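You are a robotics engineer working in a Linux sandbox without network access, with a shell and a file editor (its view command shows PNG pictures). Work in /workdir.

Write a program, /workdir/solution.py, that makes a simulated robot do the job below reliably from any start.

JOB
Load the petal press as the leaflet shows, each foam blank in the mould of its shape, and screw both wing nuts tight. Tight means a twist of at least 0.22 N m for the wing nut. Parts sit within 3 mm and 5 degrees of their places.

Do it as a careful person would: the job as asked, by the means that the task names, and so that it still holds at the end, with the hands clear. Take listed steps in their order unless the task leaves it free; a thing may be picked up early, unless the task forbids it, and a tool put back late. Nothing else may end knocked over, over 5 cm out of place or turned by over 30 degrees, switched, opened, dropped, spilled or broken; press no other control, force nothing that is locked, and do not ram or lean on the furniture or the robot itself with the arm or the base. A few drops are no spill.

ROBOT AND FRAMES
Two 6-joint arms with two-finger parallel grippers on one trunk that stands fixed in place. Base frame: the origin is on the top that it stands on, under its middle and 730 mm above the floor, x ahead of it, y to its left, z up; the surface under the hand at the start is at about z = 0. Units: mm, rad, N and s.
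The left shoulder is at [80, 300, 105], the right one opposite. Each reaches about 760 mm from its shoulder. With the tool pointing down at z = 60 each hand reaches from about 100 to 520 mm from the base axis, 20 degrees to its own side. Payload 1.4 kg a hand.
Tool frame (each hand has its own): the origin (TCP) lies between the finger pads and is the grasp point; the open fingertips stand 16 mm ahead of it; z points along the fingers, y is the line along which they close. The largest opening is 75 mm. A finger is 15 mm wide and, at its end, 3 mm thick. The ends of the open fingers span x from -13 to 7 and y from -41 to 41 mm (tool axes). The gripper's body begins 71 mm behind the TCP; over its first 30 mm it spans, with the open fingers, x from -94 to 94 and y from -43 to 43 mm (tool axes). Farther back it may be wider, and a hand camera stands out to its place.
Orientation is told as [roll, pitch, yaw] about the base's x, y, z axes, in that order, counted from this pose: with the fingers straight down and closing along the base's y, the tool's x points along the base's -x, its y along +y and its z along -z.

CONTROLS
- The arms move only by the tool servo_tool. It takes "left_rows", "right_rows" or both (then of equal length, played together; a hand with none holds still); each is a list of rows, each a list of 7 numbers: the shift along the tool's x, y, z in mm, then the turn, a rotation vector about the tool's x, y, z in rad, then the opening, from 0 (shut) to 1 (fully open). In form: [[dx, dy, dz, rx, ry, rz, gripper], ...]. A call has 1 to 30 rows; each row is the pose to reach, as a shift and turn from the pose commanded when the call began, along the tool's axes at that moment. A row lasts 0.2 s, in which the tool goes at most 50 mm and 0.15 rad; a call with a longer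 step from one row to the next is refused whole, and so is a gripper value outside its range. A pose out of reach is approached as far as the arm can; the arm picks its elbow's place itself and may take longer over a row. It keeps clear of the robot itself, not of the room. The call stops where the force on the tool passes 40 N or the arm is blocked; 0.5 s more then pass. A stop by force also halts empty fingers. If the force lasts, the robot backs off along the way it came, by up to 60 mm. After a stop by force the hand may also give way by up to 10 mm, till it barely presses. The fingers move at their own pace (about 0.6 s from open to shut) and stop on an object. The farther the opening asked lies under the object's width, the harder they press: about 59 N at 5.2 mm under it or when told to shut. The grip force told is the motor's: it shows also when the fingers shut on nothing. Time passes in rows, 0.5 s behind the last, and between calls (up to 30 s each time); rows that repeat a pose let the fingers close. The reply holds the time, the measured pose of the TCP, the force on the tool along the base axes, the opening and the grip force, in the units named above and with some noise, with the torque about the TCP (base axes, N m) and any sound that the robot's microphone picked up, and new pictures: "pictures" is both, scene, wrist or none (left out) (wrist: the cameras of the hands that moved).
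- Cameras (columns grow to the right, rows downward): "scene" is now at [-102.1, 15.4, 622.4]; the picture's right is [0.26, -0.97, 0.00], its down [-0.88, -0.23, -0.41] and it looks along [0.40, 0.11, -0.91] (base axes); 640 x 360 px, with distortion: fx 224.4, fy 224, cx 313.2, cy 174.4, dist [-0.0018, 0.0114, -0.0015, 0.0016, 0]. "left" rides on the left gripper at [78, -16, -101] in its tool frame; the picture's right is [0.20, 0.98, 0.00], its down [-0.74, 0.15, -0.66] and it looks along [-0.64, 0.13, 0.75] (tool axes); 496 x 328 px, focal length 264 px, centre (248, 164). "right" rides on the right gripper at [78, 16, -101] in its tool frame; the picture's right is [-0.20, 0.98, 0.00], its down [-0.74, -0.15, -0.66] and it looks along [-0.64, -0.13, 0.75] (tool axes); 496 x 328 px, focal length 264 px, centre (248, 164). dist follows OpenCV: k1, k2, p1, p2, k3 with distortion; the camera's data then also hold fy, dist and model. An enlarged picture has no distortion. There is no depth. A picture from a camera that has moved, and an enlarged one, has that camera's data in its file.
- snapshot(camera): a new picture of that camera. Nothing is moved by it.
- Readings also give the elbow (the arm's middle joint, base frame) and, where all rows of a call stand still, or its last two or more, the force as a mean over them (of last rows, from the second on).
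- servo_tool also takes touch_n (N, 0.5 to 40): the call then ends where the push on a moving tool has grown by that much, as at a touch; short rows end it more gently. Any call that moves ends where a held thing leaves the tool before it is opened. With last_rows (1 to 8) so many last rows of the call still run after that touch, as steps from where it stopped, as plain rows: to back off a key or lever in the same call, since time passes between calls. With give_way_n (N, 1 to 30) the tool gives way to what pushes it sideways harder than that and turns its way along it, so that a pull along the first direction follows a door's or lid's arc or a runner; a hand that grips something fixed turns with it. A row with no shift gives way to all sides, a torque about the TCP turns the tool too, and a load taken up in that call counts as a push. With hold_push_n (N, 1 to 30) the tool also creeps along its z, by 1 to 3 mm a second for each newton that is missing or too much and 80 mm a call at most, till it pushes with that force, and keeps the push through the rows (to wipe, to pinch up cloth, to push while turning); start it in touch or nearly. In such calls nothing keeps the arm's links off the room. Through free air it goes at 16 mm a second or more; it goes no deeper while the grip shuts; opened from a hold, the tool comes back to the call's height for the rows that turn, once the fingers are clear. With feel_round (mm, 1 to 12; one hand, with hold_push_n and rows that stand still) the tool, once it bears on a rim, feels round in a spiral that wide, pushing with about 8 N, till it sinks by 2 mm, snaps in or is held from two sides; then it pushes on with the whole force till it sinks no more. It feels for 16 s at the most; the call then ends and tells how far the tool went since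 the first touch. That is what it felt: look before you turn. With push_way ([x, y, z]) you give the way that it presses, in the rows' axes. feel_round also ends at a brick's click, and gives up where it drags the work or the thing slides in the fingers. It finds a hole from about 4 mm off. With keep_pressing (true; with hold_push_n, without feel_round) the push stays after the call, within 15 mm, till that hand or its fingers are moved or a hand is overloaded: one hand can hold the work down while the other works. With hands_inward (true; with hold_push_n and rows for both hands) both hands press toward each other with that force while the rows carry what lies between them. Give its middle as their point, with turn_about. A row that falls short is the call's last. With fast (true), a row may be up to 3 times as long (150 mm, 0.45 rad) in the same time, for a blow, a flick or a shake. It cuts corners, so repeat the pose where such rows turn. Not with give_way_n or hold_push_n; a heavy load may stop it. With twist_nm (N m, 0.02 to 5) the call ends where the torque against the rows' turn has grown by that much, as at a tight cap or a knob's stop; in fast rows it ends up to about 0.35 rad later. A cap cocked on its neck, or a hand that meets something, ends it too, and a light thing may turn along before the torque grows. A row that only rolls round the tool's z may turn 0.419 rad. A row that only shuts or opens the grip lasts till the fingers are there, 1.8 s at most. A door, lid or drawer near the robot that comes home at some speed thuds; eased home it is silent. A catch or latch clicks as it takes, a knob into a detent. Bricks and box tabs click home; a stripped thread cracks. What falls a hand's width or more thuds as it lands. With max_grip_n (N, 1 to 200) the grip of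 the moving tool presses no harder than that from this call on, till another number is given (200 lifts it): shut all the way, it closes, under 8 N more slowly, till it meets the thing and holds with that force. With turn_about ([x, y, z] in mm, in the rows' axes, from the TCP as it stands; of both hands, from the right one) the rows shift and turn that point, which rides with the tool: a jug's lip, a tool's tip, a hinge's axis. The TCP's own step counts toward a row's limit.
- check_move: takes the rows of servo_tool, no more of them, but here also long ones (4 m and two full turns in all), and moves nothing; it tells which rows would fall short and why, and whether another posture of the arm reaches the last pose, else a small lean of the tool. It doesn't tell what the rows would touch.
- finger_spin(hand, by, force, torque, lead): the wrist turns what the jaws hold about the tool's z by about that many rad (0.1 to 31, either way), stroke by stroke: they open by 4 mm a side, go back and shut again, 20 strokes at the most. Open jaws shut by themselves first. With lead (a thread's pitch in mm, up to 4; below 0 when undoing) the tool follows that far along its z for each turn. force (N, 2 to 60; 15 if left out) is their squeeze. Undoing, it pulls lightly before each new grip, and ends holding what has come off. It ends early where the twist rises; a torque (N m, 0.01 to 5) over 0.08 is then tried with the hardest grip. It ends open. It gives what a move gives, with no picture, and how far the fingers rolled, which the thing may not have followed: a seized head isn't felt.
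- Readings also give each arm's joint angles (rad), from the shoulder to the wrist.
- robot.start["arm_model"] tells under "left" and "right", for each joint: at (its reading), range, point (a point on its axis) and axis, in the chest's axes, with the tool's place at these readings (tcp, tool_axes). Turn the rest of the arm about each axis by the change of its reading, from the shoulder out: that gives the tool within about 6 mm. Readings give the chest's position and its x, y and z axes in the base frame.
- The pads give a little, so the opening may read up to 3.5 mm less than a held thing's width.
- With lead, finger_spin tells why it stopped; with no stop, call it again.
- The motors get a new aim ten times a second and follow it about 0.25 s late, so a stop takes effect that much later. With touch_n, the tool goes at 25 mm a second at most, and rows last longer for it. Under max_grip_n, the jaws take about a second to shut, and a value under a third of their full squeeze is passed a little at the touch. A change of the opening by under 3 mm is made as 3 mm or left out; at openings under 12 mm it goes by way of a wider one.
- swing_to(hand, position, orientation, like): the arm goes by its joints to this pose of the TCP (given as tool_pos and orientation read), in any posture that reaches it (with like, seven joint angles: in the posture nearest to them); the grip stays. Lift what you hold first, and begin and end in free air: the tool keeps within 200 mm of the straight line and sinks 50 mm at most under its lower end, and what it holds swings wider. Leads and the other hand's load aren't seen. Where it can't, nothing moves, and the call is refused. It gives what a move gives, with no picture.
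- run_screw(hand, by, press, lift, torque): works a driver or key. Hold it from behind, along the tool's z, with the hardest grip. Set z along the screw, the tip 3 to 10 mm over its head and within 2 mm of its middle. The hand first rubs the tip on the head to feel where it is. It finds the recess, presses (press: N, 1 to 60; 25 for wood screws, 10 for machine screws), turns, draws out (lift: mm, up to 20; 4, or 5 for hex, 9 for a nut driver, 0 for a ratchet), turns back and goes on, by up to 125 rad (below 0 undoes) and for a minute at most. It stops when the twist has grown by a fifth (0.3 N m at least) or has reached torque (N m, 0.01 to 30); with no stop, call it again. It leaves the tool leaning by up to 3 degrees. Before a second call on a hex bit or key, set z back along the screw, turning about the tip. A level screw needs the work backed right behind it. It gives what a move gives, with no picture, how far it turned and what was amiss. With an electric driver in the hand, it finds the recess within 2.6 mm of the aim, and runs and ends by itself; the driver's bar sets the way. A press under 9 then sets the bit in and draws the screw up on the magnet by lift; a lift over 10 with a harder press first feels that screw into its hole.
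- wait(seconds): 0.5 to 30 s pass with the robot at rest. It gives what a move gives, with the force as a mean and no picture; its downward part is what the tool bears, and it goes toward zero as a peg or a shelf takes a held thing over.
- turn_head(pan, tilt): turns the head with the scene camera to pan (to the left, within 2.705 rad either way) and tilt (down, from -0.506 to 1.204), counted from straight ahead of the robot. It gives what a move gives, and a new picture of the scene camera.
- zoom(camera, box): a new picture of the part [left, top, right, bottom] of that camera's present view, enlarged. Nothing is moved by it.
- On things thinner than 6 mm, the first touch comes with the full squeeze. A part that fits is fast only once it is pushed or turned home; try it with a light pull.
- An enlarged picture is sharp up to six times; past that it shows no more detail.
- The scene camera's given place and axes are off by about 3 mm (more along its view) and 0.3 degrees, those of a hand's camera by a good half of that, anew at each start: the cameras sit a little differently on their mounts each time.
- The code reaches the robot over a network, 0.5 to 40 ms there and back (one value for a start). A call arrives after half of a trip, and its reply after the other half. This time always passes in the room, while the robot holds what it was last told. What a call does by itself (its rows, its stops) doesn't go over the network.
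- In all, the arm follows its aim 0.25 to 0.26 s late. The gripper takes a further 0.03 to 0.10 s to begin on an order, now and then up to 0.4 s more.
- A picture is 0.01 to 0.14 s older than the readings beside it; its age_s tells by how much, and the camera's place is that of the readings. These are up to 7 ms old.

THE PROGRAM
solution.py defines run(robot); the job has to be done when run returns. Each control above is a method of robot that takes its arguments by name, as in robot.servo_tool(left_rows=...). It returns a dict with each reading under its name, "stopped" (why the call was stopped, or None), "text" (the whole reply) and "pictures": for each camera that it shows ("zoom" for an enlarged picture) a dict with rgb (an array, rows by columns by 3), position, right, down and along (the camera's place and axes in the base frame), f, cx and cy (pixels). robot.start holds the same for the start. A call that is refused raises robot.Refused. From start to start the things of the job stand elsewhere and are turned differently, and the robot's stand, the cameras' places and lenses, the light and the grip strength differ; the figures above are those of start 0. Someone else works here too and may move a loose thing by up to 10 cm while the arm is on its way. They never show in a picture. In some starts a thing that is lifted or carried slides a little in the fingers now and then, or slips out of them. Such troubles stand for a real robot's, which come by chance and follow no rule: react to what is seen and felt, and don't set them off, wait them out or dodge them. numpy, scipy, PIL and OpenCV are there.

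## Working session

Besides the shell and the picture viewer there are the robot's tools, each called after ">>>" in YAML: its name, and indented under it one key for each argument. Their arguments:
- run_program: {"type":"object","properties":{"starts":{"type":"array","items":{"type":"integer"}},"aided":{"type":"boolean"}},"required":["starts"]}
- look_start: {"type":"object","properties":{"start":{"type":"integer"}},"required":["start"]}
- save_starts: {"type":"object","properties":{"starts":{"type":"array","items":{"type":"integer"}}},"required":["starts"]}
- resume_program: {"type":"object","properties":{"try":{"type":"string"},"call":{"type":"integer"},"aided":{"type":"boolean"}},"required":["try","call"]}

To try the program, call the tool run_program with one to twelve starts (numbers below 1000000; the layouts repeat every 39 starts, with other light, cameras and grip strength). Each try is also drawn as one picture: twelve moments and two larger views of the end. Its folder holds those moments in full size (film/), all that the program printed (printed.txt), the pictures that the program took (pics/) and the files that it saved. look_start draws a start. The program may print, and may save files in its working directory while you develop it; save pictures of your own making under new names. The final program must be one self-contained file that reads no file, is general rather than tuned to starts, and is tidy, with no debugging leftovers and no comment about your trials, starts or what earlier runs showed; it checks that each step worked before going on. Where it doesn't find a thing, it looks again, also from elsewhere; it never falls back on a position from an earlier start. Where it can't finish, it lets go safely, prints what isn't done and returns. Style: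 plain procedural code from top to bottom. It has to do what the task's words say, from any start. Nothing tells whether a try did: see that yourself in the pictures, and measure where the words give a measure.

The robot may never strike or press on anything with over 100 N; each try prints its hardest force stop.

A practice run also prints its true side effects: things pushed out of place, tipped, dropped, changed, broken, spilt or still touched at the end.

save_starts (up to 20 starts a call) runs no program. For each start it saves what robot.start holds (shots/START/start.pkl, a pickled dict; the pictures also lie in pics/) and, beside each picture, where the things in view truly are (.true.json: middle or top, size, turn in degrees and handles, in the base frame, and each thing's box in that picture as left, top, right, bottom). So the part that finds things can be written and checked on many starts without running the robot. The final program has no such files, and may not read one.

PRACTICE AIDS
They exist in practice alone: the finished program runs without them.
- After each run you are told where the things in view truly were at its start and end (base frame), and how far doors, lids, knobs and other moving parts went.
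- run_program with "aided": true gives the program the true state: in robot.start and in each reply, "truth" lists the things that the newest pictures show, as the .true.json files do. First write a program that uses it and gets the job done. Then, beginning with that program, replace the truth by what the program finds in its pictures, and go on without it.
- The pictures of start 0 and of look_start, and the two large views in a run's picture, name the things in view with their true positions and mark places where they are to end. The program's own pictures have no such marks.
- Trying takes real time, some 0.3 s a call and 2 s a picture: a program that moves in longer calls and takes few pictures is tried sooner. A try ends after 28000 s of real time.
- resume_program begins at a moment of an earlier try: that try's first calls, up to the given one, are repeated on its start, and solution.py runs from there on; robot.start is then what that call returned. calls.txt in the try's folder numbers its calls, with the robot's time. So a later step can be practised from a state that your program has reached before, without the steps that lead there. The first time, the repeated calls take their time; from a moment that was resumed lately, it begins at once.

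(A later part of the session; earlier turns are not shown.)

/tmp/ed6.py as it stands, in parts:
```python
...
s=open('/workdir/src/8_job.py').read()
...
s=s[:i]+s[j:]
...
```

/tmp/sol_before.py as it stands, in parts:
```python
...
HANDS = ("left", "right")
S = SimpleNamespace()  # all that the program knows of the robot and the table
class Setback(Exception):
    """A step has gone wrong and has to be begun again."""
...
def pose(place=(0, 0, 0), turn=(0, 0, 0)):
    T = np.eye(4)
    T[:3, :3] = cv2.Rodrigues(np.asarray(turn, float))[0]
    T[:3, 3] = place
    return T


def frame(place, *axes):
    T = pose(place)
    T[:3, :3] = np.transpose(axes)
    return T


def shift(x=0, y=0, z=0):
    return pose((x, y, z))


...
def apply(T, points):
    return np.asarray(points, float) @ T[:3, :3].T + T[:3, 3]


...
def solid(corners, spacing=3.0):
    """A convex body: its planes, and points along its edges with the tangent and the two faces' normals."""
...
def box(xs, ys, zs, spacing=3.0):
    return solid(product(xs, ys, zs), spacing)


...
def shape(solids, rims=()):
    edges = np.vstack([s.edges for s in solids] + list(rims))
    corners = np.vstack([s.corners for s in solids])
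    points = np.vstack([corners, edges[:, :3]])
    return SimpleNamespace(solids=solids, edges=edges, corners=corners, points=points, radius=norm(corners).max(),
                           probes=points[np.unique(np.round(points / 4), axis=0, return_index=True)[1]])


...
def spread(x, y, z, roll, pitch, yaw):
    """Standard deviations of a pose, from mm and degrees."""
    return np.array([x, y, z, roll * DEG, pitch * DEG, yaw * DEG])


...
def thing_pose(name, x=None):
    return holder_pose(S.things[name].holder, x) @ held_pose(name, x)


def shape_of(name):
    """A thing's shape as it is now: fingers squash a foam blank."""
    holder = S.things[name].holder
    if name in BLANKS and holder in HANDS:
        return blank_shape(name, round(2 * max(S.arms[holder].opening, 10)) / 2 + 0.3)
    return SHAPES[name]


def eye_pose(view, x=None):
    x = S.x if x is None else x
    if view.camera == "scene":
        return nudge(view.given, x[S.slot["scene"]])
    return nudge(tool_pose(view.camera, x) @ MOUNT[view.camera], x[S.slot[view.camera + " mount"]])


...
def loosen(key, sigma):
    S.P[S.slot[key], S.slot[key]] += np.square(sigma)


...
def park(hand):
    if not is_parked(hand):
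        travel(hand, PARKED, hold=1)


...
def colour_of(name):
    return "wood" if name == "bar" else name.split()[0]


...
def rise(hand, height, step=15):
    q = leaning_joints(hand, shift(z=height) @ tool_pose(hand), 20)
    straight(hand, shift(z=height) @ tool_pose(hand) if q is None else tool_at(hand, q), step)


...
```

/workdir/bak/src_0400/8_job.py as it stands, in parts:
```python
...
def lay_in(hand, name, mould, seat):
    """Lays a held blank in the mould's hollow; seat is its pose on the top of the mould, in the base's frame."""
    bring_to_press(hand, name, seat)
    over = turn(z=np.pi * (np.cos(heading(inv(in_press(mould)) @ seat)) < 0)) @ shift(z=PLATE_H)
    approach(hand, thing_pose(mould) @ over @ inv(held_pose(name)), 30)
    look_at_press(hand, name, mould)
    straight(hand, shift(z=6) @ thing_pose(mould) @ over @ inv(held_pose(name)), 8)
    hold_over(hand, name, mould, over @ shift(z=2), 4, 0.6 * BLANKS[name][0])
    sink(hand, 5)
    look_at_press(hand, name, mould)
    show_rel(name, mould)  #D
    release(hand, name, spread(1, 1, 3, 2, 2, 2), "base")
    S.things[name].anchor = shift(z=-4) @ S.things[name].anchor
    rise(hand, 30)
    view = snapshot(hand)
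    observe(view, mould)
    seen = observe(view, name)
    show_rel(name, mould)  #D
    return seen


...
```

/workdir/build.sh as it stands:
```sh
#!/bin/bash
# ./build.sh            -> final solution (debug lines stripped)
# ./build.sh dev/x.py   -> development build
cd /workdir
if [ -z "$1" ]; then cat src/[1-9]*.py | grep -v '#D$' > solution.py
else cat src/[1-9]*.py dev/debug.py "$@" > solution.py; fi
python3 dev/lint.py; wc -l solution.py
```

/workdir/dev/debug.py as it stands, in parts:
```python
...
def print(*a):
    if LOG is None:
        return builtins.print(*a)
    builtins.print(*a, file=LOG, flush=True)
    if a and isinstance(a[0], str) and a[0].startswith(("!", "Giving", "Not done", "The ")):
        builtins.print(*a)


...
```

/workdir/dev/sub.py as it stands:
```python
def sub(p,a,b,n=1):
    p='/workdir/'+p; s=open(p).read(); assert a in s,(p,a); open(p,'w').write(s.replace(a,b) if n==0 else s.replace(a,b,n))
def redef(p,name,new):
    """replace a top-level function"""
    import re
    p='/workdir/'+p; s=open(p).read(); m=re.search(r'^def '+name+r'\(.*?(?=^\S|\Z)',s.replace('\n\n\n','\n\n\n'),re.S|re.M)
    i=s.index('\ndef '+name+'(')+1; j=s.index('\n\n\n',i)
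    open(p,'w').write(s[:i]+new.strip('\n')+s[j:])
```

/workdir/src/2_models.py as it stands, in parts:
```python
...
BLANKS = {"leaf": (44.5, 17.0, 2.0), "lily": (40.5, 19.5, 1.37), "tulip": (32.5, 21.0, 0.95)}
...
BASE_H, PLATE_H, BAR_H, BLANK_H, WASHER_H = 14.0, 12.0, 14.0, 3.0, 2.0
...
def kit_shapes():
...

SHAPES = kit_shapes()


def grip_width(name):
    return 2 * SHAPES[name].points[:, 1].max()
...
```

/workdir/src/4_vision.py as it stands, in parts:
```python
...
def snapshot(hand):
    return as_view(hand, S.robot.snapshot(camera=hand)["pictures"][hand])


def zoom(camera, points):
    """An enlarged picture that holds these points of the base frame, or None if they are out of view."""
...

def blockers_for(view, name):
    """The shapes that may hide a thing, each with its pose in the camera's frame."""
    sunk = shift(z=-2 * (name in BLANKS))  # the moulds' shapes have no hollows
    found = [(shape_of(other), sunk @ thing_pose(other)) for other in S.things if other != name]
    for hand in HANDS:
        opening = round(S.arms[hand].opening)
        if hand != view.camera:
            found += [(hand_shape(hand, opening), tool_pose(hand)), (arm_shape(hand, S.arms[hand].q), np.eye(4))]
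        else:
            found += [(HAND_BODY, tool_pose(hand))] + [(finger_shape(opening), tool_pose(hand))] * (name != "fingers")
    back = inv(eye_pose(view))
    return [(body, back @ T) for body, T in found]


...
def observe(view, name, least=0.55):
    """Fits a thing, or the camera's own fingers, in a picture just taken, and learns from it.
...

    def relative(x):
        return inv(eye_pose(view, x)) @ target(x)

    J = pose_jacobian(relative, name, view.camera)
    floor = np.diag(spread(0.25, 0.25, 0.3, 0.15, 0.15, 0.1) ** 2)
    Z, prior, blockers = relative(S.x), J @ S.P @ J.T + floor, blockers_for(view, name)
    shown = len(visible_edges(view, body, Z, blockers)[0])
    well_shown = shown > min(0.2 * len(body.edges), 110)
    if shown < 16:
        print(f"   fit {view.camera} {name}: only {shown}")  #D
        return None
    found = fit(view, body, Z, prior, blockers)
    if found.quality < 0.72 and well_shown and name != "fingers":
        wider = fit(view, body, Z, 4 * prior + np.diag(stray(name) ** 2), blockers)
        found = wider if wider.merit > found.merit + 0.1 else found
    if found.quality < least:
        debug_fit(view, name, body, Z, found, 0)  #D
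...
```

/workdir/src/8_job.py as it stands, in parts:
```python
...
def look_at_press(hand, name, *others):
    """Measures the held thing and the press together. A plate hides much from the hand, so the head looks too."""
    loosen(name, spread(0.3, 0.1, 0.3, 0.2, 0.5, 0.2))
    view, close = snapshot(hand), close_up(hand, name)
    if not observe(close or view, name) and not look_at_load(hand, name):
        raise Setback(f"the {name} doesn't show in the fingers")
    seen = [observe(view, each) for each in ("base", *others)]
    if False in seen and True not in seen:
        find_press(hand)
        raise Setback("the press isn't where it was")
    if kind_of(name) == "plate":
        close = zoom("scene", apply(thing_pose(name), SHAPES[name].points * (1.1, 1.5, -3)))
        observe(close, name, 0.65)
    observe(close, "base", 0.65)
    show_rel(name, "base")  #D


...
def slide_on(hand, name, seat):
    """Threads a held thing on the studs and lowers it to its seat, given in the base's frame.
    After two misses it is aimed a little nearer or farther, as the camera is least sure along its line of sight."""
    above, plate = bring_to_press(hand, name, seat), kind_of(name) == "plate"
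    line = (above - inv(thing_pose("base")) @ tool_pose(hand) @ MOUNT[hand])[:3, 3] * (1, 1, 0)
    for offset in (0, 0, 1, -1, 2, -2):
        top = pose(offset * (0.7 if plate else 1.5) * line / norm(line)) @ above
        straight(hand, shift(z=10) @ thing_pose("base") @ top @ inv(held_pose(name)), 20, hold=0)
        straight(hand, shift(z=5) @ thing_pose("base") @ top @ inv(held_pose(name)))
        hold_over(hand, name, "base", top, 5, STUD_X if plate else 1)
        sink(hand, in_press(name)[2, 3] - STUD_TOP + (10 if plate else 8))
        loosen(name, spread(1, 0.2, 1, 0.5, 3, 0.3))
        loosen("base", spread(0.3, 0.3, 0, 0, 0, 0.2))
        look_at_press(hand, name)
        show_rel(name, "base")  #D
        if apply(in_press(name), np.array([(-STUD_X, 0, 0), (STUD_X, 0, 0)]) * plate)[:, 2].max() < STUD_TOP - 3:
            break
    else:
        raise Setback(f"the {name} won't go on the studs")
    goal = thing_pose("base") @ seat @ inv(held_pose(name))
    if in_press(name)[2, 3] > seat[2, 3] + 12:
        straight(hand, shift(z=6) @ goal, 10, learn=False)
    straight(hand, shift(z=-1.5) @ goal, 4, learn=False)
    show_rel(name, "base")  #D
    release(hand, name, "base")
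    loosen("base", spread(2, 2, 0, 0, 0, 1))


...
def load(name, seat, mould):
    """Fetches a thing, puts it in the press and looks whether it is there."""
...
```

```bash
cd /workdir && sed -n '2423,2640p' runs/074_start302/log.txt | grep -v "try \[" | cut -c1-170 | head -120
```

```text
CHECKPOINT nut_1 time 1668.3 call 1600
STEP nut 1
   plan nut 1: 10 ways from 1.3, direct inf, relay inf
   shove 12.928213980517373 ('right', array([ 142.06, -317.9 ,   23.33]), array([ 181.66, -278.31,   23.33]), array([-0.34,  0.03, -0.94]))
   travel left legs=1 checks=1 margin=-0 least 17 ends 16 30
   travel right legs=1 checks=1 margin=-0 least -5 ends 30 -5
   fit#799 right nut 1: q=0.79 n=146 chi=12.9 d=[ 8.54 -2.3   6.66  0.27 -1.51 -0.24]
   travel right legs=1 checks=1 margin=-0 least 26 ends 24 30
   candidate nut 1 0.89 [ 64. -98.] 0
   candidate nut 1 0.87 [ 182. -258.] 0
   nut overlap 0.80
   fit#800 scene nut 1: q=0.78 n=143 chi=0.8 d=[ 0.22 -0.68 -1.04 -2.75 -2.37  2.29]
   plan nut 1: 10 ways from 1.3, direct inf, relay inf
   way left [ 14.34   5.22  -9.19 -52.48 -74.95  89.32]
   travel left legs=1 checks=1 margin=-0 least 13 ends 30 13
   fit#801 left nut 1: q=0.66 n=122 chi=2.9 d=[ 4.8   0.14 -1.73 -0.    0.08 -1.29]
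   fit#802 left nut 1: q=0.71 n=123 chi=7.4 d=[-1.11  1.78 -0.83  0.65 -2.15 -1.17]
   fit#803 left nut 1: q=0.71 n=120 chi=3.8 d=[-0.81  0.21  1.01  0.05 -0.02 -0.22]
   align 2 [ 0.1  -0.74  0.74 -0.11 -0.88 -0.04]
   gripped nut 1: 10.9 of 39.2, 26.3 N
   fit#804 left nut 1: q=0.77 n=78 chi=1.4 d=[ 0.41  0.88  1.09 -1.53 -3.29 -0.25]
   held [-0.21 -0.45  1.02 -1.21 -4.1  -0.03]
   plan nut 1: 10 ways from 1.3, direct inf, relay inf
   meeting inf False
! setback: the nut 1 can't be handed over
Trying again: the nut 1 can't be handed over
   plan nut 1: 10 ways from 1.3, direct inf, relay inf
   meeting inf False
! setback: the nut 1 can't be handed over
Trying again: the nut 1 can't be handed over
   travel left legs=2 checks=5 margin=-0 least 12 ends 10 30
   fit#805 left nut 1: q=0.74 n=76 chi=0.3 d=[ 0.02 -0.07  0.09 -0.04 -0.38 -0.18]
   fit#806 left nut 1: q=0.65 n=137 chi=1.7 d=[-0.29 -1.21 -0.03 -0.68 -2.41 -0.11]
   plan nut 1: 10 ways from 1.3, direct inf, relay inf
   way left [ 15.12  -2.12  -9.19  58.37 -67.14 -80.02]
   travel left legs=2 checks=13 margin=-0 least 24 ends 30 22
   fit#807 left nut 1: q=0.64 n=134 chi=0.8 d=[-0.53  1.08 -0.07 -0.28 -0.33 -0.44]
   fit#808 left nut 1: q=0.67 n=134 chi=0.6 d=[ 0.35  0.18  0.23 -0.19 -0.18  0.05]
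   fit#809 left nut 1: q=0.63 n=132 chi=0.2 d=[ 0.25  0.05 -0.2  -0.07 -0.13 -0.  ]
   align 1 [ 0.31  0.23 -0.8   0.09 -0.02 -0.42]
   gripped nut 1: 10.9 of 39.2, 26.7 N
   fit#810 left nut 1: q=0.65 n=82 chi=1.9 d=[ 0.95  0.01  0.67 -1.18 -4.3  -0.72]
   held [ 1.55 -0.47  1.18 -0.71 -4.26 -0.76]
   plan nut 1: 10 ways from 1.3, direct inf, relay inf
   meeting 4.561922979235822 (array([226.  , -26.39, 156.3 ]), array([-0.1 , -0.14,  0.99]), array([  3.46,   0.  , -23.27,  -0.  , -24.  ,  -0.  ]))
   travel left legs=2 checks=33 margin=-0 least 17 ends 23 17
   fit#811 left nut 1: q=0.65 n=82 chi=0.4 d=[ 0.16 -0.07 -0.13 -0.09 -0.87  0.05]
   travel right legs=1 checks=1 margin=-0 least 30 ends 30 30
   fit#812 right nut 1: q=0.68 n=139 chi=48.2 d=[ 8.09  4.53 -0.24 -1.03  3.07 -0.17]
   fit#813 right nut 1: q=0.70 n=135 chi=13.2 d=[ 4.32  0.34 -0.43 -1.55  0.28  0.65]
   fit#814 right nut 1: q=0.65 n=132 chi=2.0 d=[ 0.92  0.5  -0.09 -0.1  -0.1   0.08]
   align 4 [-0.72  0.2   0.54 -0.57  0.38 -0.08]
   gripped nut 1: 38.4 of 39.2, 27.4 N
   travel left legs=1 checks=1 margin=-0 least 24 ends 23 30
   fit#815 right nut 1: q=0.83 n=127 chi=0.5 d=[ 0.93  0.21  0.49 -0.8   0.65  1.15]
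   held [ 0.4   0.35  0.49 -0.78  1.25  1.63]
   plan nut 1: 10 ways from 1.3, direct 1.3, relay inf
   travel right legs=1 checks=1 margin=-0 least 25 ends 30 22
   TRUTH washer (352.0, 53.0, 101.0) 53.0 0
   TRUTH washer (213.0, 53.0, 101.0) 81.0 0
   TRUTH wing nut (354.0, 53.0, 153.0) -32.0 2
   fit#816 right nut 1: q=0.84 n=127 chi=0.1 d=[ 0.16 -0.06  0.11 -0.16  0.01  0.2 ]
   fit#817 right base: q=0.40 n=26 chi=0.0 d=[ 1.03 -1.56 -0.37 -0.06  0.03 -0.22]
   fit#818 right base: q=0.61 n=26 chi=0.0 d=[-0.14 -3.11 -1.31 -0.22  0.21 -0.35]
   REL nut 1 on base [ 70.66  -4.55 142.68   0.55   0.08  59.72]
   align 5 [ 0.23  0.18  1.14  0.36  0.34 -1.76]
   TRUTH wing nut (353.0, 57.0, 134.0) -34.0 2
   fit#819 right nut 1: q=0.85 n=127 chi=0.1 d=[ 0.1  -0.04  0.06 -0.12 -0.01  0.12]
   fit#820 right base: q=0.66 n=19 chi=2.8 d=[ 1.53 -1.32 -0.1  -0.   -0.02 -0.21]
   fit#821 right base: q=0.53 n=19 chi=0.0 d=[ 0.07 -0.24 -0.07  0.01  0.03 -0.03]
   REL nut 1 on base [ 68.67   1.4  124.23   0.67   0.22  58.56]
   off [-0.82 -1.8   6.23 -0.66  0.14 -1.44]
   align 2 [-0.25  0.22  1.08 -0.08 -0.    0.43]
   TRUTH wing nut (354.0, 56.0, 134.0) -32.0 2
   fit#822 right nut 1: q=0.85 n=127 chi=0.0 d=[ 0.05 -0.01  0.03 -0.05 -0.03  0.06]
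   fit#823 right base: q=0.61 n=17 chi=0.1 d=[ 0.11 -0.14 -0.02  0.01  0.01 -0.02]
   fit#824 right base: q=0.53 n=17 chi=0.0 d=[-0.09 -0.01 -0.01 -0.01 -0.    0.  ]
   REL nut 1 on base [ 69.46   0.12 124.12  -0.04   0.09  60.51]
   off [-0.11 -0.48  6.13 -0.01 -0.09  0.51]
   TRUTH wing nut (355.0, 57.0, 129.0) -32.0 2
   fit#825 right nut 1: q=0.84 n=127 chi=0.1 d=[ 0.2  -0.03  0.11 -0.03 -0.51  0.06]
   fit right base: only 7
   fit right base: only 6
   REL nut 1 on base [ 69.58   0.81 118.83  -0.54   1.18  60.67]
   REL nut 1 on base [ 69.58   0.81 118.83  -0.54   1.18  60.67]
   align 2 [-0.03  0.28 -1.28 -0.03 -0.19  0.82]
   TRUTH wing nut (355.0, 56.0, 131.0) -32.0 2
   fit#826 right nut 1: q=0.84 n=127 chi=0.1 d=[ 0.04 -0.02  0.03 -0.09 -0.1   0.06]
   fit right base: only 8
   fit right base: only 8
   REL nut 1 on base [ 69.8    0.12 121.74  -0.11  -0.02  60.88]
   off [-0.15 -0.21  3.74  0.1  -0.03  0.88]
   TRUTH wing nut (355.0, 56.0, 129.0) -32.0 2
   fit#827 right nut 1: q=0.84 n=127 chi=0.1 d=[ 0.21 -0.03  0.08 -0.06 -0.73  0.03]
   fit right base: only 6
   fit right base: only 6
   REL nut 1 on base [ 69.92   0.12 119.    -0.57   1.    60.81]
   REL nut 1 on base [ 69.92   0.12 119.    -0.57   1.    60.81]
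   align 6 [-0.17  0.13  1.62  0.2  -0.67  1.42]
   TRUTH wing nut (355.0, 57.0, 134.0) -31.0 3
   fit#828 right nut 1: q=0.83 n=127 chi=0.0 d=[0.07 0.01 0.03 0.01 0.01 0.04]
   fit#829 right base: q=0.67 n=20 chi=0.0 d=[-0.08 -0.09 -0.08 -0.01  0.01 -0.01]
   fit#830 right base: q=0.55 n=21 chi=0.0 d=[-0.19 -0.1  -0.08 -0.01  0.01 -0.01]
   REL nut 1 on base [ 70.64   1.17 124.73  -0.16  -0.74  61.47]
   off [-0.15 -0.21  6.73  0.49  0.53  1.47]
   TRUTH wing nut (355.0, 57.0, 129.0) -31.0 2
   fit#831 right nut 1: q=0.84 n=127 chi=0.0 d=[ 0.14 -0.02  0.04 -0.05 -0.51  0.02]
   fit right base: only 8
   fit right base: only 8
   REL nut 1 on base [ 70.81   1.69 119.39  -0.68   0.45  61.46]
   REL nut 1 on base [ 70.81   1.69 119.39  -0.68   0.45  61.46]
   align 6 [-0.34 -0.28 -1.06 -0.2  -0.25  1.09]
   TRUTH wing nut (353.0, 55.0, 132.0) -32.0 3
   fit#832 right nut 1: q=0.84 n=127 chi=0.0 d=[ 0.03 -0.02  0.01 -0.01  0.    0.01]
   fit right base: only 8
   fit right base: only 8
   REL nut 1 on base [ 68.56  -1.61 121.95  -0.31  -0.12  61.1 ]
   off [ 0.48 -0.18  3.95  0.31 -0.05  1.1 ]
   TRUTH wing nut (353.0, 54.0, 128.0) -32.0 2
   fit#833 right nut 1: q=0.83 n=127 chi=0.0 d=[ 0.08 -0.02  0.04 -0.02 -0.06  0.03]
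```

```bash
cd /workdir && python3 - <<'E'
import glob,re,collections
rows=[]
for f in sorted(glob.glob('runs/0[5-7]*_start*/log.txt')):
    L=open(f).read().split('\n')
    for i,l in enumerate(L):
        m=re.match(r'\s+fit#(\d+) scene ((?:\w+ (?:cover|mould))|bar): q=([\d.]+) n=(\d+) chi=([\d.]+) d=(.*)',l)
        if m and i>0 and ('base' in L[i-1]) and not 'candidate' in L[i-1] and 'scene' not in L[i-1]:
            rows.append((f.split('/')[1],int(m[1]),m[2],float(m[3]),int(m[4]),float(m[5]),m[6]))
print(len(rows), len({r[0] for r in rows}))
big=[r for r in rows if r[5]>20 and not r[0].startswith('074')]
print(len(big))
for r in big[:60]: print(r)
import numpy as np
for k in ('cover','mould','bar'):
    q=np.array([r[3] for r in rows if k in r[2] and not r[0].startswith('074')]); c=np.array([r[5] for r in rows if k in r[2] and not r[0].startswith('074')])
    print(k,len(q),np.percentile(q,[1,5,25,50]),np.percentile(c,[50,90,99]))
E
grep -l "won't go on" runs/0[5-7]*_start*/log.txt runs/060*/printed.txt runs/073*/printed.txt | while read f; do echo $f $(grep -h "won't go on" $f | grep -v '^!' | sort | uniq -c | tr '\n' ';'); done
```

```text
2309 123
0
cover 816 [0.72   0.7875 0.85   0.88  ] [0.6  1.8  5.07]
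mould 1092 [0.7491 0.82   0.86   0.89  ] [0.65  2.3   6.309]
bar 242 [0.7741 0.8105 0.87   0.9   ] [0.5 2.  5.2]
runs/074_start302/log.txt 2 Trying again: the blue cover won't go on the studs; 1 Trying again: the nut 1 won't go on the studs; 2 Trying again: the orange cover won't go on the studs; 2 Trying again: the teal cover won't go on the studs;
runs/060_start30/printed.txt 1 Trying again: the nut 1 won't go on the studs; 2 Trying again: the nut 2 won't go on the studs;
runs/073_start302/printed.txt 1 Giving up: the orange cover won't go on the studs; 11 Trying again: the orange cover won't go on the studs;
runs/073_start303/printed.txt 1 Trying again: the nut 2 won't go on the studs;
```

```bash
cd /workdir && cat dev/sub.py && cat dev/noscrew.py && cat dev/x_rim.py | head -60 && cat dev/sum.py
```

```text
def sub(p,a,b,n=1):
    p='/workdir/'+p; s=open(p).read(); assert a in s,(p,a); open(p,'w').write(s.replace(a,b) if n==0 else s.replace(a,b,n))
def redef(p,name,new):
    """replace a top-level function"""
    import re
    p='/workdir/'+p; s=open(p).read(); m=re.search(r'^def '+name+r'\(.*?(?=^\S|\Z)',s.replace('\n\n\n','\n\n\n'),re.S|re.M)
    i=s.index('\ndef '+name+'(')+1; j=s.index('\n\n\n',i)
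    open(p,'w').write(s[:i]+new.strip('\n')+s[j:])


def screw(name):
    plan_fork(name)


real_hold_over = hold_over


def hold_over(hand, name, target, seat, drop, reach):
    if name in BLANKS and name not in DBG.truth:
        DBG.truth[name] = 1
        rng = np.random.default_rng(int(S.reply["time_s"] * 10))
        d = (rng.normal(0, 3), rng.choice([-1, 1]) * rng.uniform(3, 9), 1)
        yaw = rng.normal(0, 6)
        print("! offset", name, np.round(d), round(yaw))
        seat = seat @ pose(d, (0, 0, yaw * DEG))
    return real_hold_over(hand, name, target, seat, drop, reach)


real_steps = steps


def steps():
    return list(real_steps())[:8]
"""python3 dev/sum.py RUNPREFIX : one line per step"""
import sys,glob,re
for d in sorted(glob.glob(f'/workdir/runs/{sys.argv[1]}*')):
    print('==',d.split('/')[-1]); steps=open(d+'/log.txt').read().split('\nSTEP ')
    for st in steps:
        L=st.split('\n'); name=L[0] if st is not steps[0] else 'begin'
        qs=[float(m) for m in re.findall(r'q=([\d.]+)',st)]
        low=[m for m in re.findall(r'fit#(\d+) \w+ ([\w ]+): q=(0\.[0-4]\d|0\.5[0-4])',st)]
        al=[int(m) for m in re.findall(r'align (\d+)',st)]
        tw=[float(m.split()[-1]) for m in re.findall(r'twist .*M=\[([^\]]*)\]',st)]
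        oh=re.findall(r'overhang.*\] \[ *([-\d.]+)',st)
        notes=[l.strip()[:60] for l in L if l.startswith('!') or 'SOUND' in l or 'SHORT' in l or 'STOPPED' in l and 'left the' not in l and 'torque grew' not in l]
        parts=[f'{name:12s} takes {st.count("gripped")}', f'low {[n for n,_,_ in low]}' if low else '', f'align {max(al)}' if al and max(al)>4 else '',
               f'strokes {st.count("stroke end")} tw {tw[-5:]} n={len(tw)}' if 'stroke' in st else '', f'oh {oh}' if oh else '', str(notes) if notes else '']
        if any(parts[1:]) or '-a' in sys.argv: print('  '+' '.join(p for p in parts if p)[:330])
```

```bash
cd /workdir && python3 - <<'E'
exec(open('dev/sub.py').read())
sub('src/2_models.py','''SHAPES = kit_shapes()
''','''SHAPES = kit_shapes()
PLATE_SIDES = [box(side * np.array(xs), side * np.array(ys), (0, PLATE_H))
               for xs, ys in (((-89, 89), (24, 32)), ((81, 89), (-32, 32))) for side in (-1, 1)]
''')
sub('src/4_vision.py','''def blockers_for(view, name):
    """The shapes that may hide a thing, each with its pose in the camera's frame."""
    sunk = shift(z=-2 * (name in BLANKS))  # the moulds' shapes have no hollows
    found = [(shape_of(other), sunk @ thing_pose(other)) for other in S.things if other != name]
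''','''def held_far_off(view, name):
    """Whether this is the head's picture of a thing in a hand, which the hand's own camera sees much better."""
    return view.camera == "scene" and name in map(carried, HANDS)


def blockers_for(view, name):
    """The shapes that may hide a thing, each with its pose in the camera's frame.
    The sides of a mould look like those of the cover held over it, so a mask halfway to the eye hides that part."""
    sunk = shift(z=-2 * (name in BLANKS))  # the moulds' shapes have no hollows
    found = [(shape_of(other), sunk @ thing_pose(other)) for other in S.things if other != name]
    if held_far_off(view, name) and name.endswith("cover"):
        eye, mould = eye_pose(view)[:3, 3], thing_pose(colour_of(name) + " mould")
        found.append((shape([solid((eye + apply(mould, side.corners)) / 2, 50) for side in PLATE_SIDES]), pose()))
''')
sub('src/4_vision.py','''    well_shown = shown > min(0.2 * len(body.edges), 110)
''','''    well_shown = shown > min(0.2 * len(body.edges), 110) and not held_far_off(view, name)
''')
redef('src/8_job.py','find_press','''
def check_press():
    """Parks the arms and looks with the head for the press: where it was, and then farther and farther round."""
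    for hand in HANDS:
        park(hand)
    for doubt in (0, 15, 30, 30, 30):
        loosen("base", spread(doubt, doubt, 0, 0, 0, doubt / 5))
        around = SHAPES["base"].points * (1.2 + doubt / 30, 1.4 + doubt / 15, 1)
        if observe(zoom("scene", apply(thing_pose("base"), around)), "base", 0.65):
            return


def find_press(hand):
    """Looks for the press round where it was, with this hand's camera and then with the head's."""
    loosen("base", spread(30, 30, 0, 0, 0, 5))
    if not observe(snapshot(hand), "base"):
        rise(hand, 30)
        check_press()
''')
sub('src/8_job.py','''    else:
        raise Setback(f"the {name} won't go on the studs")
''','''    else:
        rise(hand, 30)
        check_press()
        raise Setback(f"the {name} won't go on the studs")
''')
E
grep -n "find_press" src/*.py
cat > dev/x_press.py <<'E'


import copy
real_do_step = do_step


def do_step(name, seat, mould):
    real_do_step(name, seat, mould)
    if name in ("blue mould", "orange cover", "bar"):
        for hand in HANDS: park(hand)
        check_press()
        views = [zoom("scene", apply(thing_pose("base"), SHAPES["base"].points * k)) for k in ((2.2, 3.4, 1), (3, 5, 1))]
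        state = {k: v for k, v in vars(S).items() if k not in ("robot", "reply")}
        pickle.dump((state, views), open("press_" + name.replace(" ", "_") + ".pkl", "wb"))


real_steps = steps


def steps():
    return list(real_steps())[:10]
E
./build.sh dev/r0.py dev/x_press.py
python3 - <<'E'
# layouts in which the head looks along the press
import glob,json,re
for f in sorted(glob.glob('/workdir/shots/*/pics/*scene*.true.json'), key=lambda s:int(s.split('/')[3])):
    T=json.load(open(f)); T=T if isinstance(T,list) else T.get('things',T)
    b=[t for t in T if t['name']=='press base']
    if b:
        import numpy as np
        c=b[0].get('centre') or b[0].get('middle'); yaw=b[0]['yaw']
        los=np.degrees(np.arctan2(c[1]-15,c[0]+100)); d=(yaw-los+90)%180-90
        print(f.split('/')[3], c[:2], yaw, round(d), '<<<' if abs(d)<25 else '')
E
```

```text
src/8_job.py:16:        find_press(hand)
src/8_job.py:36:def find_press(hand):
src/8_job.py:160:        find_press(hand)
src/8_job.py:196:            find_press(hand)
2354 solution.py
0 [314.0, 95.0] 49.0 38 
1 [302.0, -7.0] -80.0 -77 
2 [385.0, 252.0] -48.0 -74 
3 [299.0, 285.0] 10.0 -24 <<<
4 [274.0, 211.0] 147.0 -61 
5 [402.0, 188.0] 120.0 -79 
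6 [317.0, 214.0] 173.0 -33 
7 [400.0, 187.0] 106.0 87 
8 [259.0, 135.0] -83.0 79 
9 [287.0, 242.0] 166.0 -44 
10 [273.0, 203.0] 25.0 -2 <<<
11 [386.0, 194.0] -145.0 15 <<<
12 [394.0, 256.0] 163.0 -43 
13 [272.0, 242.0] -39.0 -70 
14 [305.0, 204.0] -18.0 -43 
15 [315.0, 201.0] 40.0 16 <<<
16 [309.0, 229.0] -10.0 -38 
17 [404.0, 150.0] 139.0 -56 
18 [305.0, 205.0] 73.0 48 
19 [315.0, 206.0] 5.0 -20 <<<
```

>>> run_program:
  starts: [302,341,380,49,88,340,54,50]
  aided: true

```text
start 302: the program ran to its end; ended at 620 s after 485 calls; force stops 0; side effects: none; picture: runs/075_start302/film.png
truly, at the start (base frame, mm): press base middle [283.0, 53.0, 59.0], turned -1.0 degrees; petal mould middle [356.0, 539.0, 12.0], turned -97.0 degrees; leaf blank middle [356.0, 308.0, 16.0], turned -87.0 degrees; mould cover middle [509.0, -337.0, 12.0], turned 146.0 degrees; petal mould middle [510.0, 468.0, 12.0], turned 0.0 degrees; lily blank middle [461.0, 312.0, 16.0], turned -87.0 degrees; mould cover middle [375.0, -257.0, 12.0], turned -90.0 degrees; petal mould middle [208.0, 459.0, 12.0], turned 55.0 degrees; tulip blank middle [251.0, 303.0, 16.0], turned -87.0 degrees; mould cover middle [270.0, -257.0, 12.0], turned -90.0 degrees; clamp bar middle [458.0, -39.0, 13.0], turned -73.0 degrees; washer middle [315.0, -65.0, 15.0], turned 90.0 degrees; washer middle [315.0, -127.0, 15.0], turned 90.0 degrees; wing nut middle [161.0, -296.0, 9.0], turned 59.0 degrees; wing nut middle [68.0, -101.0, 9.0], turned -154.0 degrees; parts board middle [375.0, -195.0, 7.0], turned -90.0 degrees
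truly, at the end (base frame, mm): press base middle [283.0, 53.0, 59.0], turned -1.0 degrees; petal mould middle [283.0, 52.0, 20.0], turned 179.0 degrees; mould cover middle [282.0, 53.0, 32.0], turned 180.0 degrees; petal mould middle [282.0, 54.0, 44.0], turned -1.0 degrees; mould cover middle [282.0, 54.0, 56.0], turned 180.0 degrees; petal mould middle [283.0, 54.0, 68.0], turned 0.0 degrees; mould cover middle [283.0, 54.0, 80.0], turned 180.0 degrees; clamp bar middle [283.0, 53.0, 93.0], turned -1.0 degrees; washer middle [315.0, -65.0, 15.0], turned 90.0 degrees; washer middle [315.0, -127.0, 15.0], turned 90.0 degrees; wing nut middle [161.0, -296.0, 9.0], turned 59.0 degrees; wing nut middle [68.0, -101.0, 9.0], turned -154.0 degrees
! setback: the leaf isn't in its place
! setback: the fingers have missed the leaf
The press is loaded and both wing nuts are tight.

start 341: the program ran to its end; ended at 633 s after 510 calls; force stops 0; side effects: none; picture: runs/075_start341/film.png
truly, at the start (base frame, mm): press base middle [283.0, 53.0, 59.0], turned -1.0 degrees; petal mould middle [356.0, 539.0, 12.0], turned -97.0 degrees; leaf blank middle [356.0, 308.0, 16.0], turned -87.0 degrees; mould cover middle [509.0, -337.0, 12.0], turned 146.0 degrees; petal mould middle [510.0, 468.0, 12.0], turned 0.0 degrees; lily blank middle [461.0, 312.0, 16.0], turned -87.0 degrees; mould cover middle [375.0, -257.0, 12.0], turned -90.0 degrees; petal mould middle [208.0, 459.0, 12.0], turned 55.0 degrees; tulip blank middle [251.0, 303.0, 16.0], turned -87.0 degrees; mould cover middle [270.0, -257.0, 12.0], turned -90.0 degrees; clamp bar middle [458.0, -39.0, 13.0], turned -73.0 degrees; washer middle [315.0, -65.0, 15.0], turned 90.0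 degrees; washer middle [315.0, -127.0, 15.0], turned 90.0 degrees; wing nut middle [161.0, -296.0, 9.0], turned 59.0 degrees; wing nut middle [68.0, -101.0, 9.0], turned -154.0 degrees; parts board middle [375.0, -195.0, 7.0], turned -90.0 degrees
truly, at the end (base frame, mm): press base middle [283.0, 53.0, 59.0], turned -1.0 degrees; petal mould middle [283.0, 53.0, 20.0], turned 179.0 degrees; mould cover middle [283.0, 53.0, 32.0], turned 179.0 degrees; petal mould middle [282.0, 54.0, 44.0], turned -1.0 degrees; mould cover middle [282.0, 54.0, 56.0], turned 180.0 degrees; petal mould middle [283.0, 54.0, 68.0], turned 0.0 degrees; mould cover middle [283.0, 53.0, 80.0], turned 180.0 degrees; clamp bar middle [282.0, 54.0, 93.0], turned -1.0 degrees; washer middle [315.0, -65.0, 15.0], turned 90.0 degrees; washer middle [315.0, -127.0, 15.0], turned 90.0 degrees; wing nut middle [161.0, -296.0, 9.0], turned 59.0 degrees; wing nut middle [68.0, -101.0, 9.0], turned -154.0 degrees
The press is loaded and both wing nuts are tight.

start 380: the program ran to its end; ended at 579 s after 445 calls; force stops 0; side effects: none; picture: runs/075_start380/film.png
truly, at the start (base frame, mm): press base middle [283.0, 53.0, 59.0], turned -1.0 degrees; petal mould middle [356.0, 539.0, 12.0], turned -97.0 degrees; leaf blank middle [356.0, 308.0, 16.0], turned -87.0 degrees; mould cover middle [509.0, -337.0, 12.0], turned 146.0 degrees; petal mould middle [510.0, 468.0, 12.0], turned 0.0 degrees; lily blank middle [461.0, 312.0, 16.0], turned -87.0 degrees; mould cover middle [375.0, -257.0, 12.0], turned -90.0 degrees; petal mould middle [208.0, 459.0, 12.0], turned 55.0 degrees; tulip blank middle [251.0, 303.0, 16.0], turned -87.0 degrees; mould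 cover middle [270.0, -257.0, 12.0], turned -90.0 degrees; clamp bar middle [458.0, -39.0, 13.0], turned -73.0 degrees; washer middle [315.0, -65.0, 15.0], turned 90.0 degrees; washer middle [315.0, -127.0, 15.0], turned 90.0 degrees; wing nut middle [161.0, -296.0, 9.0], turned 59.0 degrees; wing nut middle [68.0, -101.0, 9.0], turned -154.0 degrees; parts board middle [375.0, -195.0, 7.0], turned -90.0 degrees
truly, at the end (base frame, mm): press base middle [283.0, 53.0, 59.0], turned -1.0 degrees; petal mould middle [283.0, 54.0, 20.0], turned 179.0 degrees; mould cover middle [283.0, 54.0, 32.0], turned 179.0 degrees; petal mould middle [282.0, 54.0, 44.0], turned 0.0 degrees; mould cover middle [282.0, 53.0, 56.0], turned 180.0 degrees; petal mould middle [282.0, 54.0, 68.0], turned 0.0 degrees; tulip blank middle [283.0, 54.0, 72.0], turned -1.0 degrees; mould cover middle [282.0, 54.0, 80.0], turned 180.0 degrees; clamp bar middle [282.0, 54.0, 93.0], turned 180.0 degrees; washer middle [315.0, -65.0, 15.0], turned 90.0 degrees; washer middle [315.0, -127.0, 15.0], turned 90.0 degrees; wing nut middle [161.0, -296.0, 9.0], turned 59.0 degrees; wing nut middle [68.0, -101.0, 9.0], turned -154.0 degrees
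The press is loaded and both wing nuts are tight.

start 49: the program ran to its end; ended at 623 s after 494 calls; force stops 0; side effects: none; picture: runs/075_start49/film.png
truly, at the start (base frame, mm): press base middle [273.0, 203.0, 59.0], turned 25.0 degrees; petal mould middle [356.0, 540.0, 12.0], turned -93.0 degrees; leaf blank middle [349.0, 378.0, 16.0], turned -93.0 degrees; mould cover middle [544.0, -172.0, 11.0], turned -116.0 degrees; petal mould middle [508.0, 554.0, 12.0], turned -87.0 degrees; lily blank middle [454.0, 373.0, 16.0], turned -93.0 degrees; mould cover middle [361.0, -252.0, 12.0], turned 102.0 degrees; petal mould middle [243.0, 621.0, 12.0], turned -63.0 degrees; tulip blank middle [244.0, 383.0, 16.0], turned -93.0 degrees; mould cover middle [201.0, -192.0, 11.0], turned -149.0 degrees; clamp bar middle [467.0, 62.0, 13.0], turned 87.0 degrees; washer middle [315.0, 35.0, 15.0], turned 90.0 degrees; washer middle [315.0, -27.0, 15.0], turned 90.0 degrees; wing nut middle [125.0, 67.0, 9.0], turned -93.0 degrees; wing nut middle [261.0, -55.0, 15.0], turned -14.0 degrees; parts board middle [353.0, 478.0, 7.0], turned -93.0 degrees
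truly, at the end (base frame, mm): press base middle [273.0, 203.0, 59.0], turned 25.0 degrees; petal mould middle [272.0, 202.0, 20.0], turned -155.0 degrees; mould cover middle [272.0, 203.0, 32.0], turned 25.0 degrees; petal mould middle [272.0, 202.0, 44.0], turned -155.0 degrees; mould cover middle [273.0, 203.0, 56.0], turned -155.0 degrees; petal mould middle [272.0, 203.0, 68.0], turned -155.0 degrees; mould cover middle [273.0, 203.0, 80.0], turned 26.0 degrees; clamp bar middle [272.0, 203.0, 93.0], turned -155.0 degrees; washer middle [315.0, 35.0, 15.0], turned 90.0 degrees; washer middle [315.0, -27.0, 15.0], turned 90.0 degrees; wing nut middle [125.0, 67.0, 9.0], turned -93.0 degrees; wing nut middle [264.0, -56.0, 14.0], turned -13.0 degrees
The press is loaded and both wing nuts are tight.

start 88: the program ran to its end; ended at 680 s after 532 calls; force stops 0; side effects: none; picture: runs/075_start88/film.png
truly, at the start (base frame, mm): press base middle [273.0, 203.0, 59.0], turned 25.0 degrees; petal mould middle [356.0, 540.0, 12.0], turned -93.0 degrees; leaf blank middle [349.0, 378.0, 16.0], turned -93.0 degrees; mould cover middle [544.0, -172.0, 11.0], turned -116.0 degrees; petal mould middle [508.0, 554.0, 12.0], turned -87.0 degrees; lily blank middle [454.0, 373.0, 16.0], turned -93.0 degrees; mould cover middle [361.0, -252.0, 12.0], turned 102.0 degrees; petal mould middle [243.0, 621.0, 12.0], turned -63.0 degrees; tulip blank middle [244.0, 383.0, 16.0], turned -93.0 degrees; mould cover middle [201.0, -192.0, 11.0], turned -149.0 degrees; clamp bar middle [467.0, 62.0, 13.0], turned 87.0 degrees; washer middle [315.0, 35.0, 15.0], turned 90.0 degrees; washer middle [315.0, -27.0, 15.0], turned 90.0 degrees;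 wing nut middle [125.0, 67.0, 9.0], turned -93.0 degrees; wing nut middle [261.0, -55.0, 15.0], turned -14.0 degrees; parts board middle [353.0, 478.0, 7.0], turned -93.0 degrees
truly, at the end (base frame, mm): press base middle [273.0, 203.0, 59.0], turned 25.0 degrees; petal mould middle [272.0, 202.0, 20.0], turned -155.0 degrees; mould cover middle [272.0, 203.0, 32.0], turned 25.0 degrees; petal mould middle [272.0, 202.0, 44.0], turned -155.0 degrees; mould cover middle [272.0, 202.0, 56.0], turned -155.0 degrees; petal mould middle [272.0, 203.0, 68.0], turned -155.0 degrees; mould cover middle [272.0, 202.0, 80.0], turned 25.0 degrees; clamp bar middle [272.0, 203.0, 93.0], turned -155.0 degrees; washer middle [315.0, 35.0, 15.0], turned 90.0 degrees; washer middle [315.0, -27.0, 15.0], turned 90.0 degrees; wing nut middle [125.0, 67.0, 9.0], turned -93.0 degrees; wing nut middle [264.0, -56.0, 14.0], turned -13.0 degrees
! setback: the leaf isn't in its place
! setback: the fingers have missed the leaf
! slip lily [455.71 375.03  48.44]
! setback: the lily has slipped out of the fingers
The press is loaded and both wing nuts are tight.

start 340: the program ran to its end; ended at 617 s after 470 calls; force stops 0; side effects: none; picture: runs/075_start340/film.png
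truly, at the start (base frame, mm): press base middle [270.0, 97.0, 59.0], turned 23.0 degrees; petal mould middle [356.0, 469.0, 12.0], turned -72.0 degrees; leaf blank middle [348.0, 300.0, 16.0], turned -95.0 degrees; mould cover middle [475.0, -308.0, 12.0], turned 37.0 degrees; petal mould middle [500.0, 519.0, 12.0], turned -73.0 degrees; lily blank middle [453.0, 290.0, 16.0], turned -95.0 degrees; mould cover middle [341.0, -256.0, 12.0], turned -93.0 degrees; petal mould middle [166.0, 485.0, 10.0], turned 162.0 degrees; tulip blank middle [244.0, 309.0, 16.0], turned -95.0 degrees; mould cover middle [210.0, -345.0, 12.0], turned 112.0 degrees; clamp bar middle [406.0, -89.0, 13.0], turned 141.0 degrees; washer middle [292.0, -61.0, 15.0], turned 87.0 degrees; washer middle [289.0, -123.0, 15.0], turned 87.0 degrees; wing nut middle [219.0, -35.0, 15.0], turned -62.0 degrees; wing nut middle [230.0, -187.0, 15.0], turned -36.0 degrees; parts board middle [357.0, 399.0, 7.0], turned -95.0 degrees
truly, at the end (base frame, mm): press base middle [270.0, 97.0, 59.0], turned 23.0 degrees; petal mould middle [271.0, 97.0, 20.0], turned 23.0 degrees; mould cover middle [271.0, 96.0, 32.0], turned 23.0 degrees; petal mould middle [270.0, 96.0, 44.0], turned -157.0 degrees; mould cover middle [270.0, 96.0, 56.0], turned -157.0 degrees; petal mould middle [270.0, 96.0, 68.0], turned 23.0 degrees; mould cover middle [270.0, 96.0, 80.0], turned -157.0 degrees; clamp bar middle [270.0, 96.0, 93.0], turned -157.0 degrees; washer middle [292.0, -61.0, 15.0], turned 87.0 degrees; washer middle [289.0, -123.0, 15.0], turned 87.0 degrees; wing nut middle [220.0, -38.0, 14.0], turned -62.0 degrees; wing nut middle [233.0, -189.0, 14.0], turned -36.0 degrees
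The press is loaded and both wing nuts are tight.

start 54: the program ran to its end; ended at 659 s after 534 calls; force stops 0; side effects: none; picture: runs/075_start54/film.png
truly, at the start (base frame, mm): press base middle [315.0, 201.0, 59.0], turned 40.0 degrees; petal mould middle [352.0, 637.0, 12.0], turned 172.0 degrees; leaf blank middle [375.0, 385.0, 16.0], turned -90.0 degrees; mould cover middle [489.0, -217.0, 12.0], turned -119.0 degrees; petal mould middle [541.0, 528.0, 12.0], turned 178.0 degrees; lily blank middle [480.0, 385.0, 16.0], turned -90.0 degrees; mould cover middle [375.0, -157.0, 12.0], turned -90.0 degrees; petal mould middle [109.0, 491.0, 6.0], turned 116.0 degrees; tulip blank middle [270.0, 385.0, 16.0], turned -90.0 degrees; mould cover middle [199.0, -197.0, 11.0], turned 170.0 degrees; clamp bar middle [492.0, -24.0, 13.0], turned 84.0 degrees; washer middle [315.0, 35.0, 15.0], turned 90.0 degrees; washer middle [315.0, -27.0, 15.0], turned 90.0 degrees; wing nut middle [171.0, 35.0, 9.0], turned 53.0 degrees; wing nut middle [253.0, -81.0, 15.0], turned 172.0 degrees; parts board middle [375.0, 485.0, 7.0], turned -90.0 degrees
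truly, at the end (base frame, mm): press base middle [315.0, 201.0, 59.0], turned 40.0 degrees; petal mould middle [316.0, 200.0, 20.0], turned -140.0 degrees; mould cover middle [315.0, 201.0, 32.0], turned 40.0 degrees; petal mould middle [315.0, 200.0, 44.0], turned -141.0 degrees; mould cover middle [316.0, 201.0, 56.0], turned -140.0 degrees; petal mould middle [315.0, 201.0, 68.0], turned 40.0 degrees; mould cover middle [316.0, 201.0, 80.0], turned -140.0 degrees; clamp bar middle [316.0, 201.0, 93.0], turned 40.0 degrees; washer middle [315.0, 35.0, 15.0], turned 90.0 degrees; washer middle [315.0, -27.0, 15.0], turned 90.0 degrees; wing nut middle [171.0, 35.0, 9.0], turned 53.0 degrees; wing nut middle [255.0, -82.0, 14.0], turned 172.0 degrees
The press is loaded and both wing nuts are tight.

start 50: the program ran to its end; ended at 604 s after 490 calls; force stops 0; side effects: none; picture: runs/075_start50/film.png
truly, at the start (base frame, mm): press base middle [386.0, 194.0, 59.0], turned -145.0 degrees; petal mould middle [381.0, 521.0, 12.0], turned 89.0 degrees; leaf blank middle [372.0, 367.0, 16.0], turned -89.0 degrees; mould cover middle [486.0, -252.0, 12.0], turned -157.0 degrees; petal mould middle [474.0, 570.0, 12.0], turned 106.0 degrees; lily blank middle [477.0, 368.0, 16.0], turned -89.0 degrees; mould cover middle [347.0, -264.0, 12.0], turned 89.0 degrees; petal mould middle [269.0, 571.0, 12.0], turned 72.0 degrees; tulip blank middle [267.0, 366.0, 16.0], turned -89.0 degrees; mould cover middle [173.0, -175.0, 11.0], turned -31.0 degrees; clamp bar middle [428.0, -19.0, 13.0], turned -2.0 degrees; washer middle [304.0, 15.0, 15.0], turned 88.0 degrees; washer middle [302.0, -47.0, 15.0], turned 88.0 degrees; wing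 nut middle [299.0, -107.0, 15.0], turned -121.0 degrees; wing nut middle [114.0, 42.0, 9.0], turned 108.0 degrees; parts board middle [371.0, 467.0, 7.0], turned -89.0 degrees
truly, at the end (base frame, mm): press base middle [386.0, 194.0, 59.0], turned -145.0 degrees; petal mould middle [387.0, 194.0, 20.0], turned 35.0 degrees; mould cover middle [387.0, 193.0, 32.0], turned 35.0 degrees; petal mould middle [385.0, 193.0, 44.0], turned 34.0 degrees; mould cover middle [387.0, 194.0, 56.0], turned 35.0 degrees; petal mould middle [386.0, 194.0, 68.0], turned 35.0 degrees; mould cover middle [387.0, 194.0, 80.0], turned 35.0 degrees; clamp bar middle [386.0, 194.0, 93.0], turned 35.0 degrees; washer middle [304.0, 15.0, 15.0], turned 88.0 degrees; washer middle [302.0, -47.0, 15.0], turned 88.0 degrees; wing nut middle [298.0, -109.0, 14.0], turned -120.0 degrees; wing nut middle [114.0, 42.0, 9.0], turned 108.0 degrees
The press is loaded and both wing nuts are tight.
```

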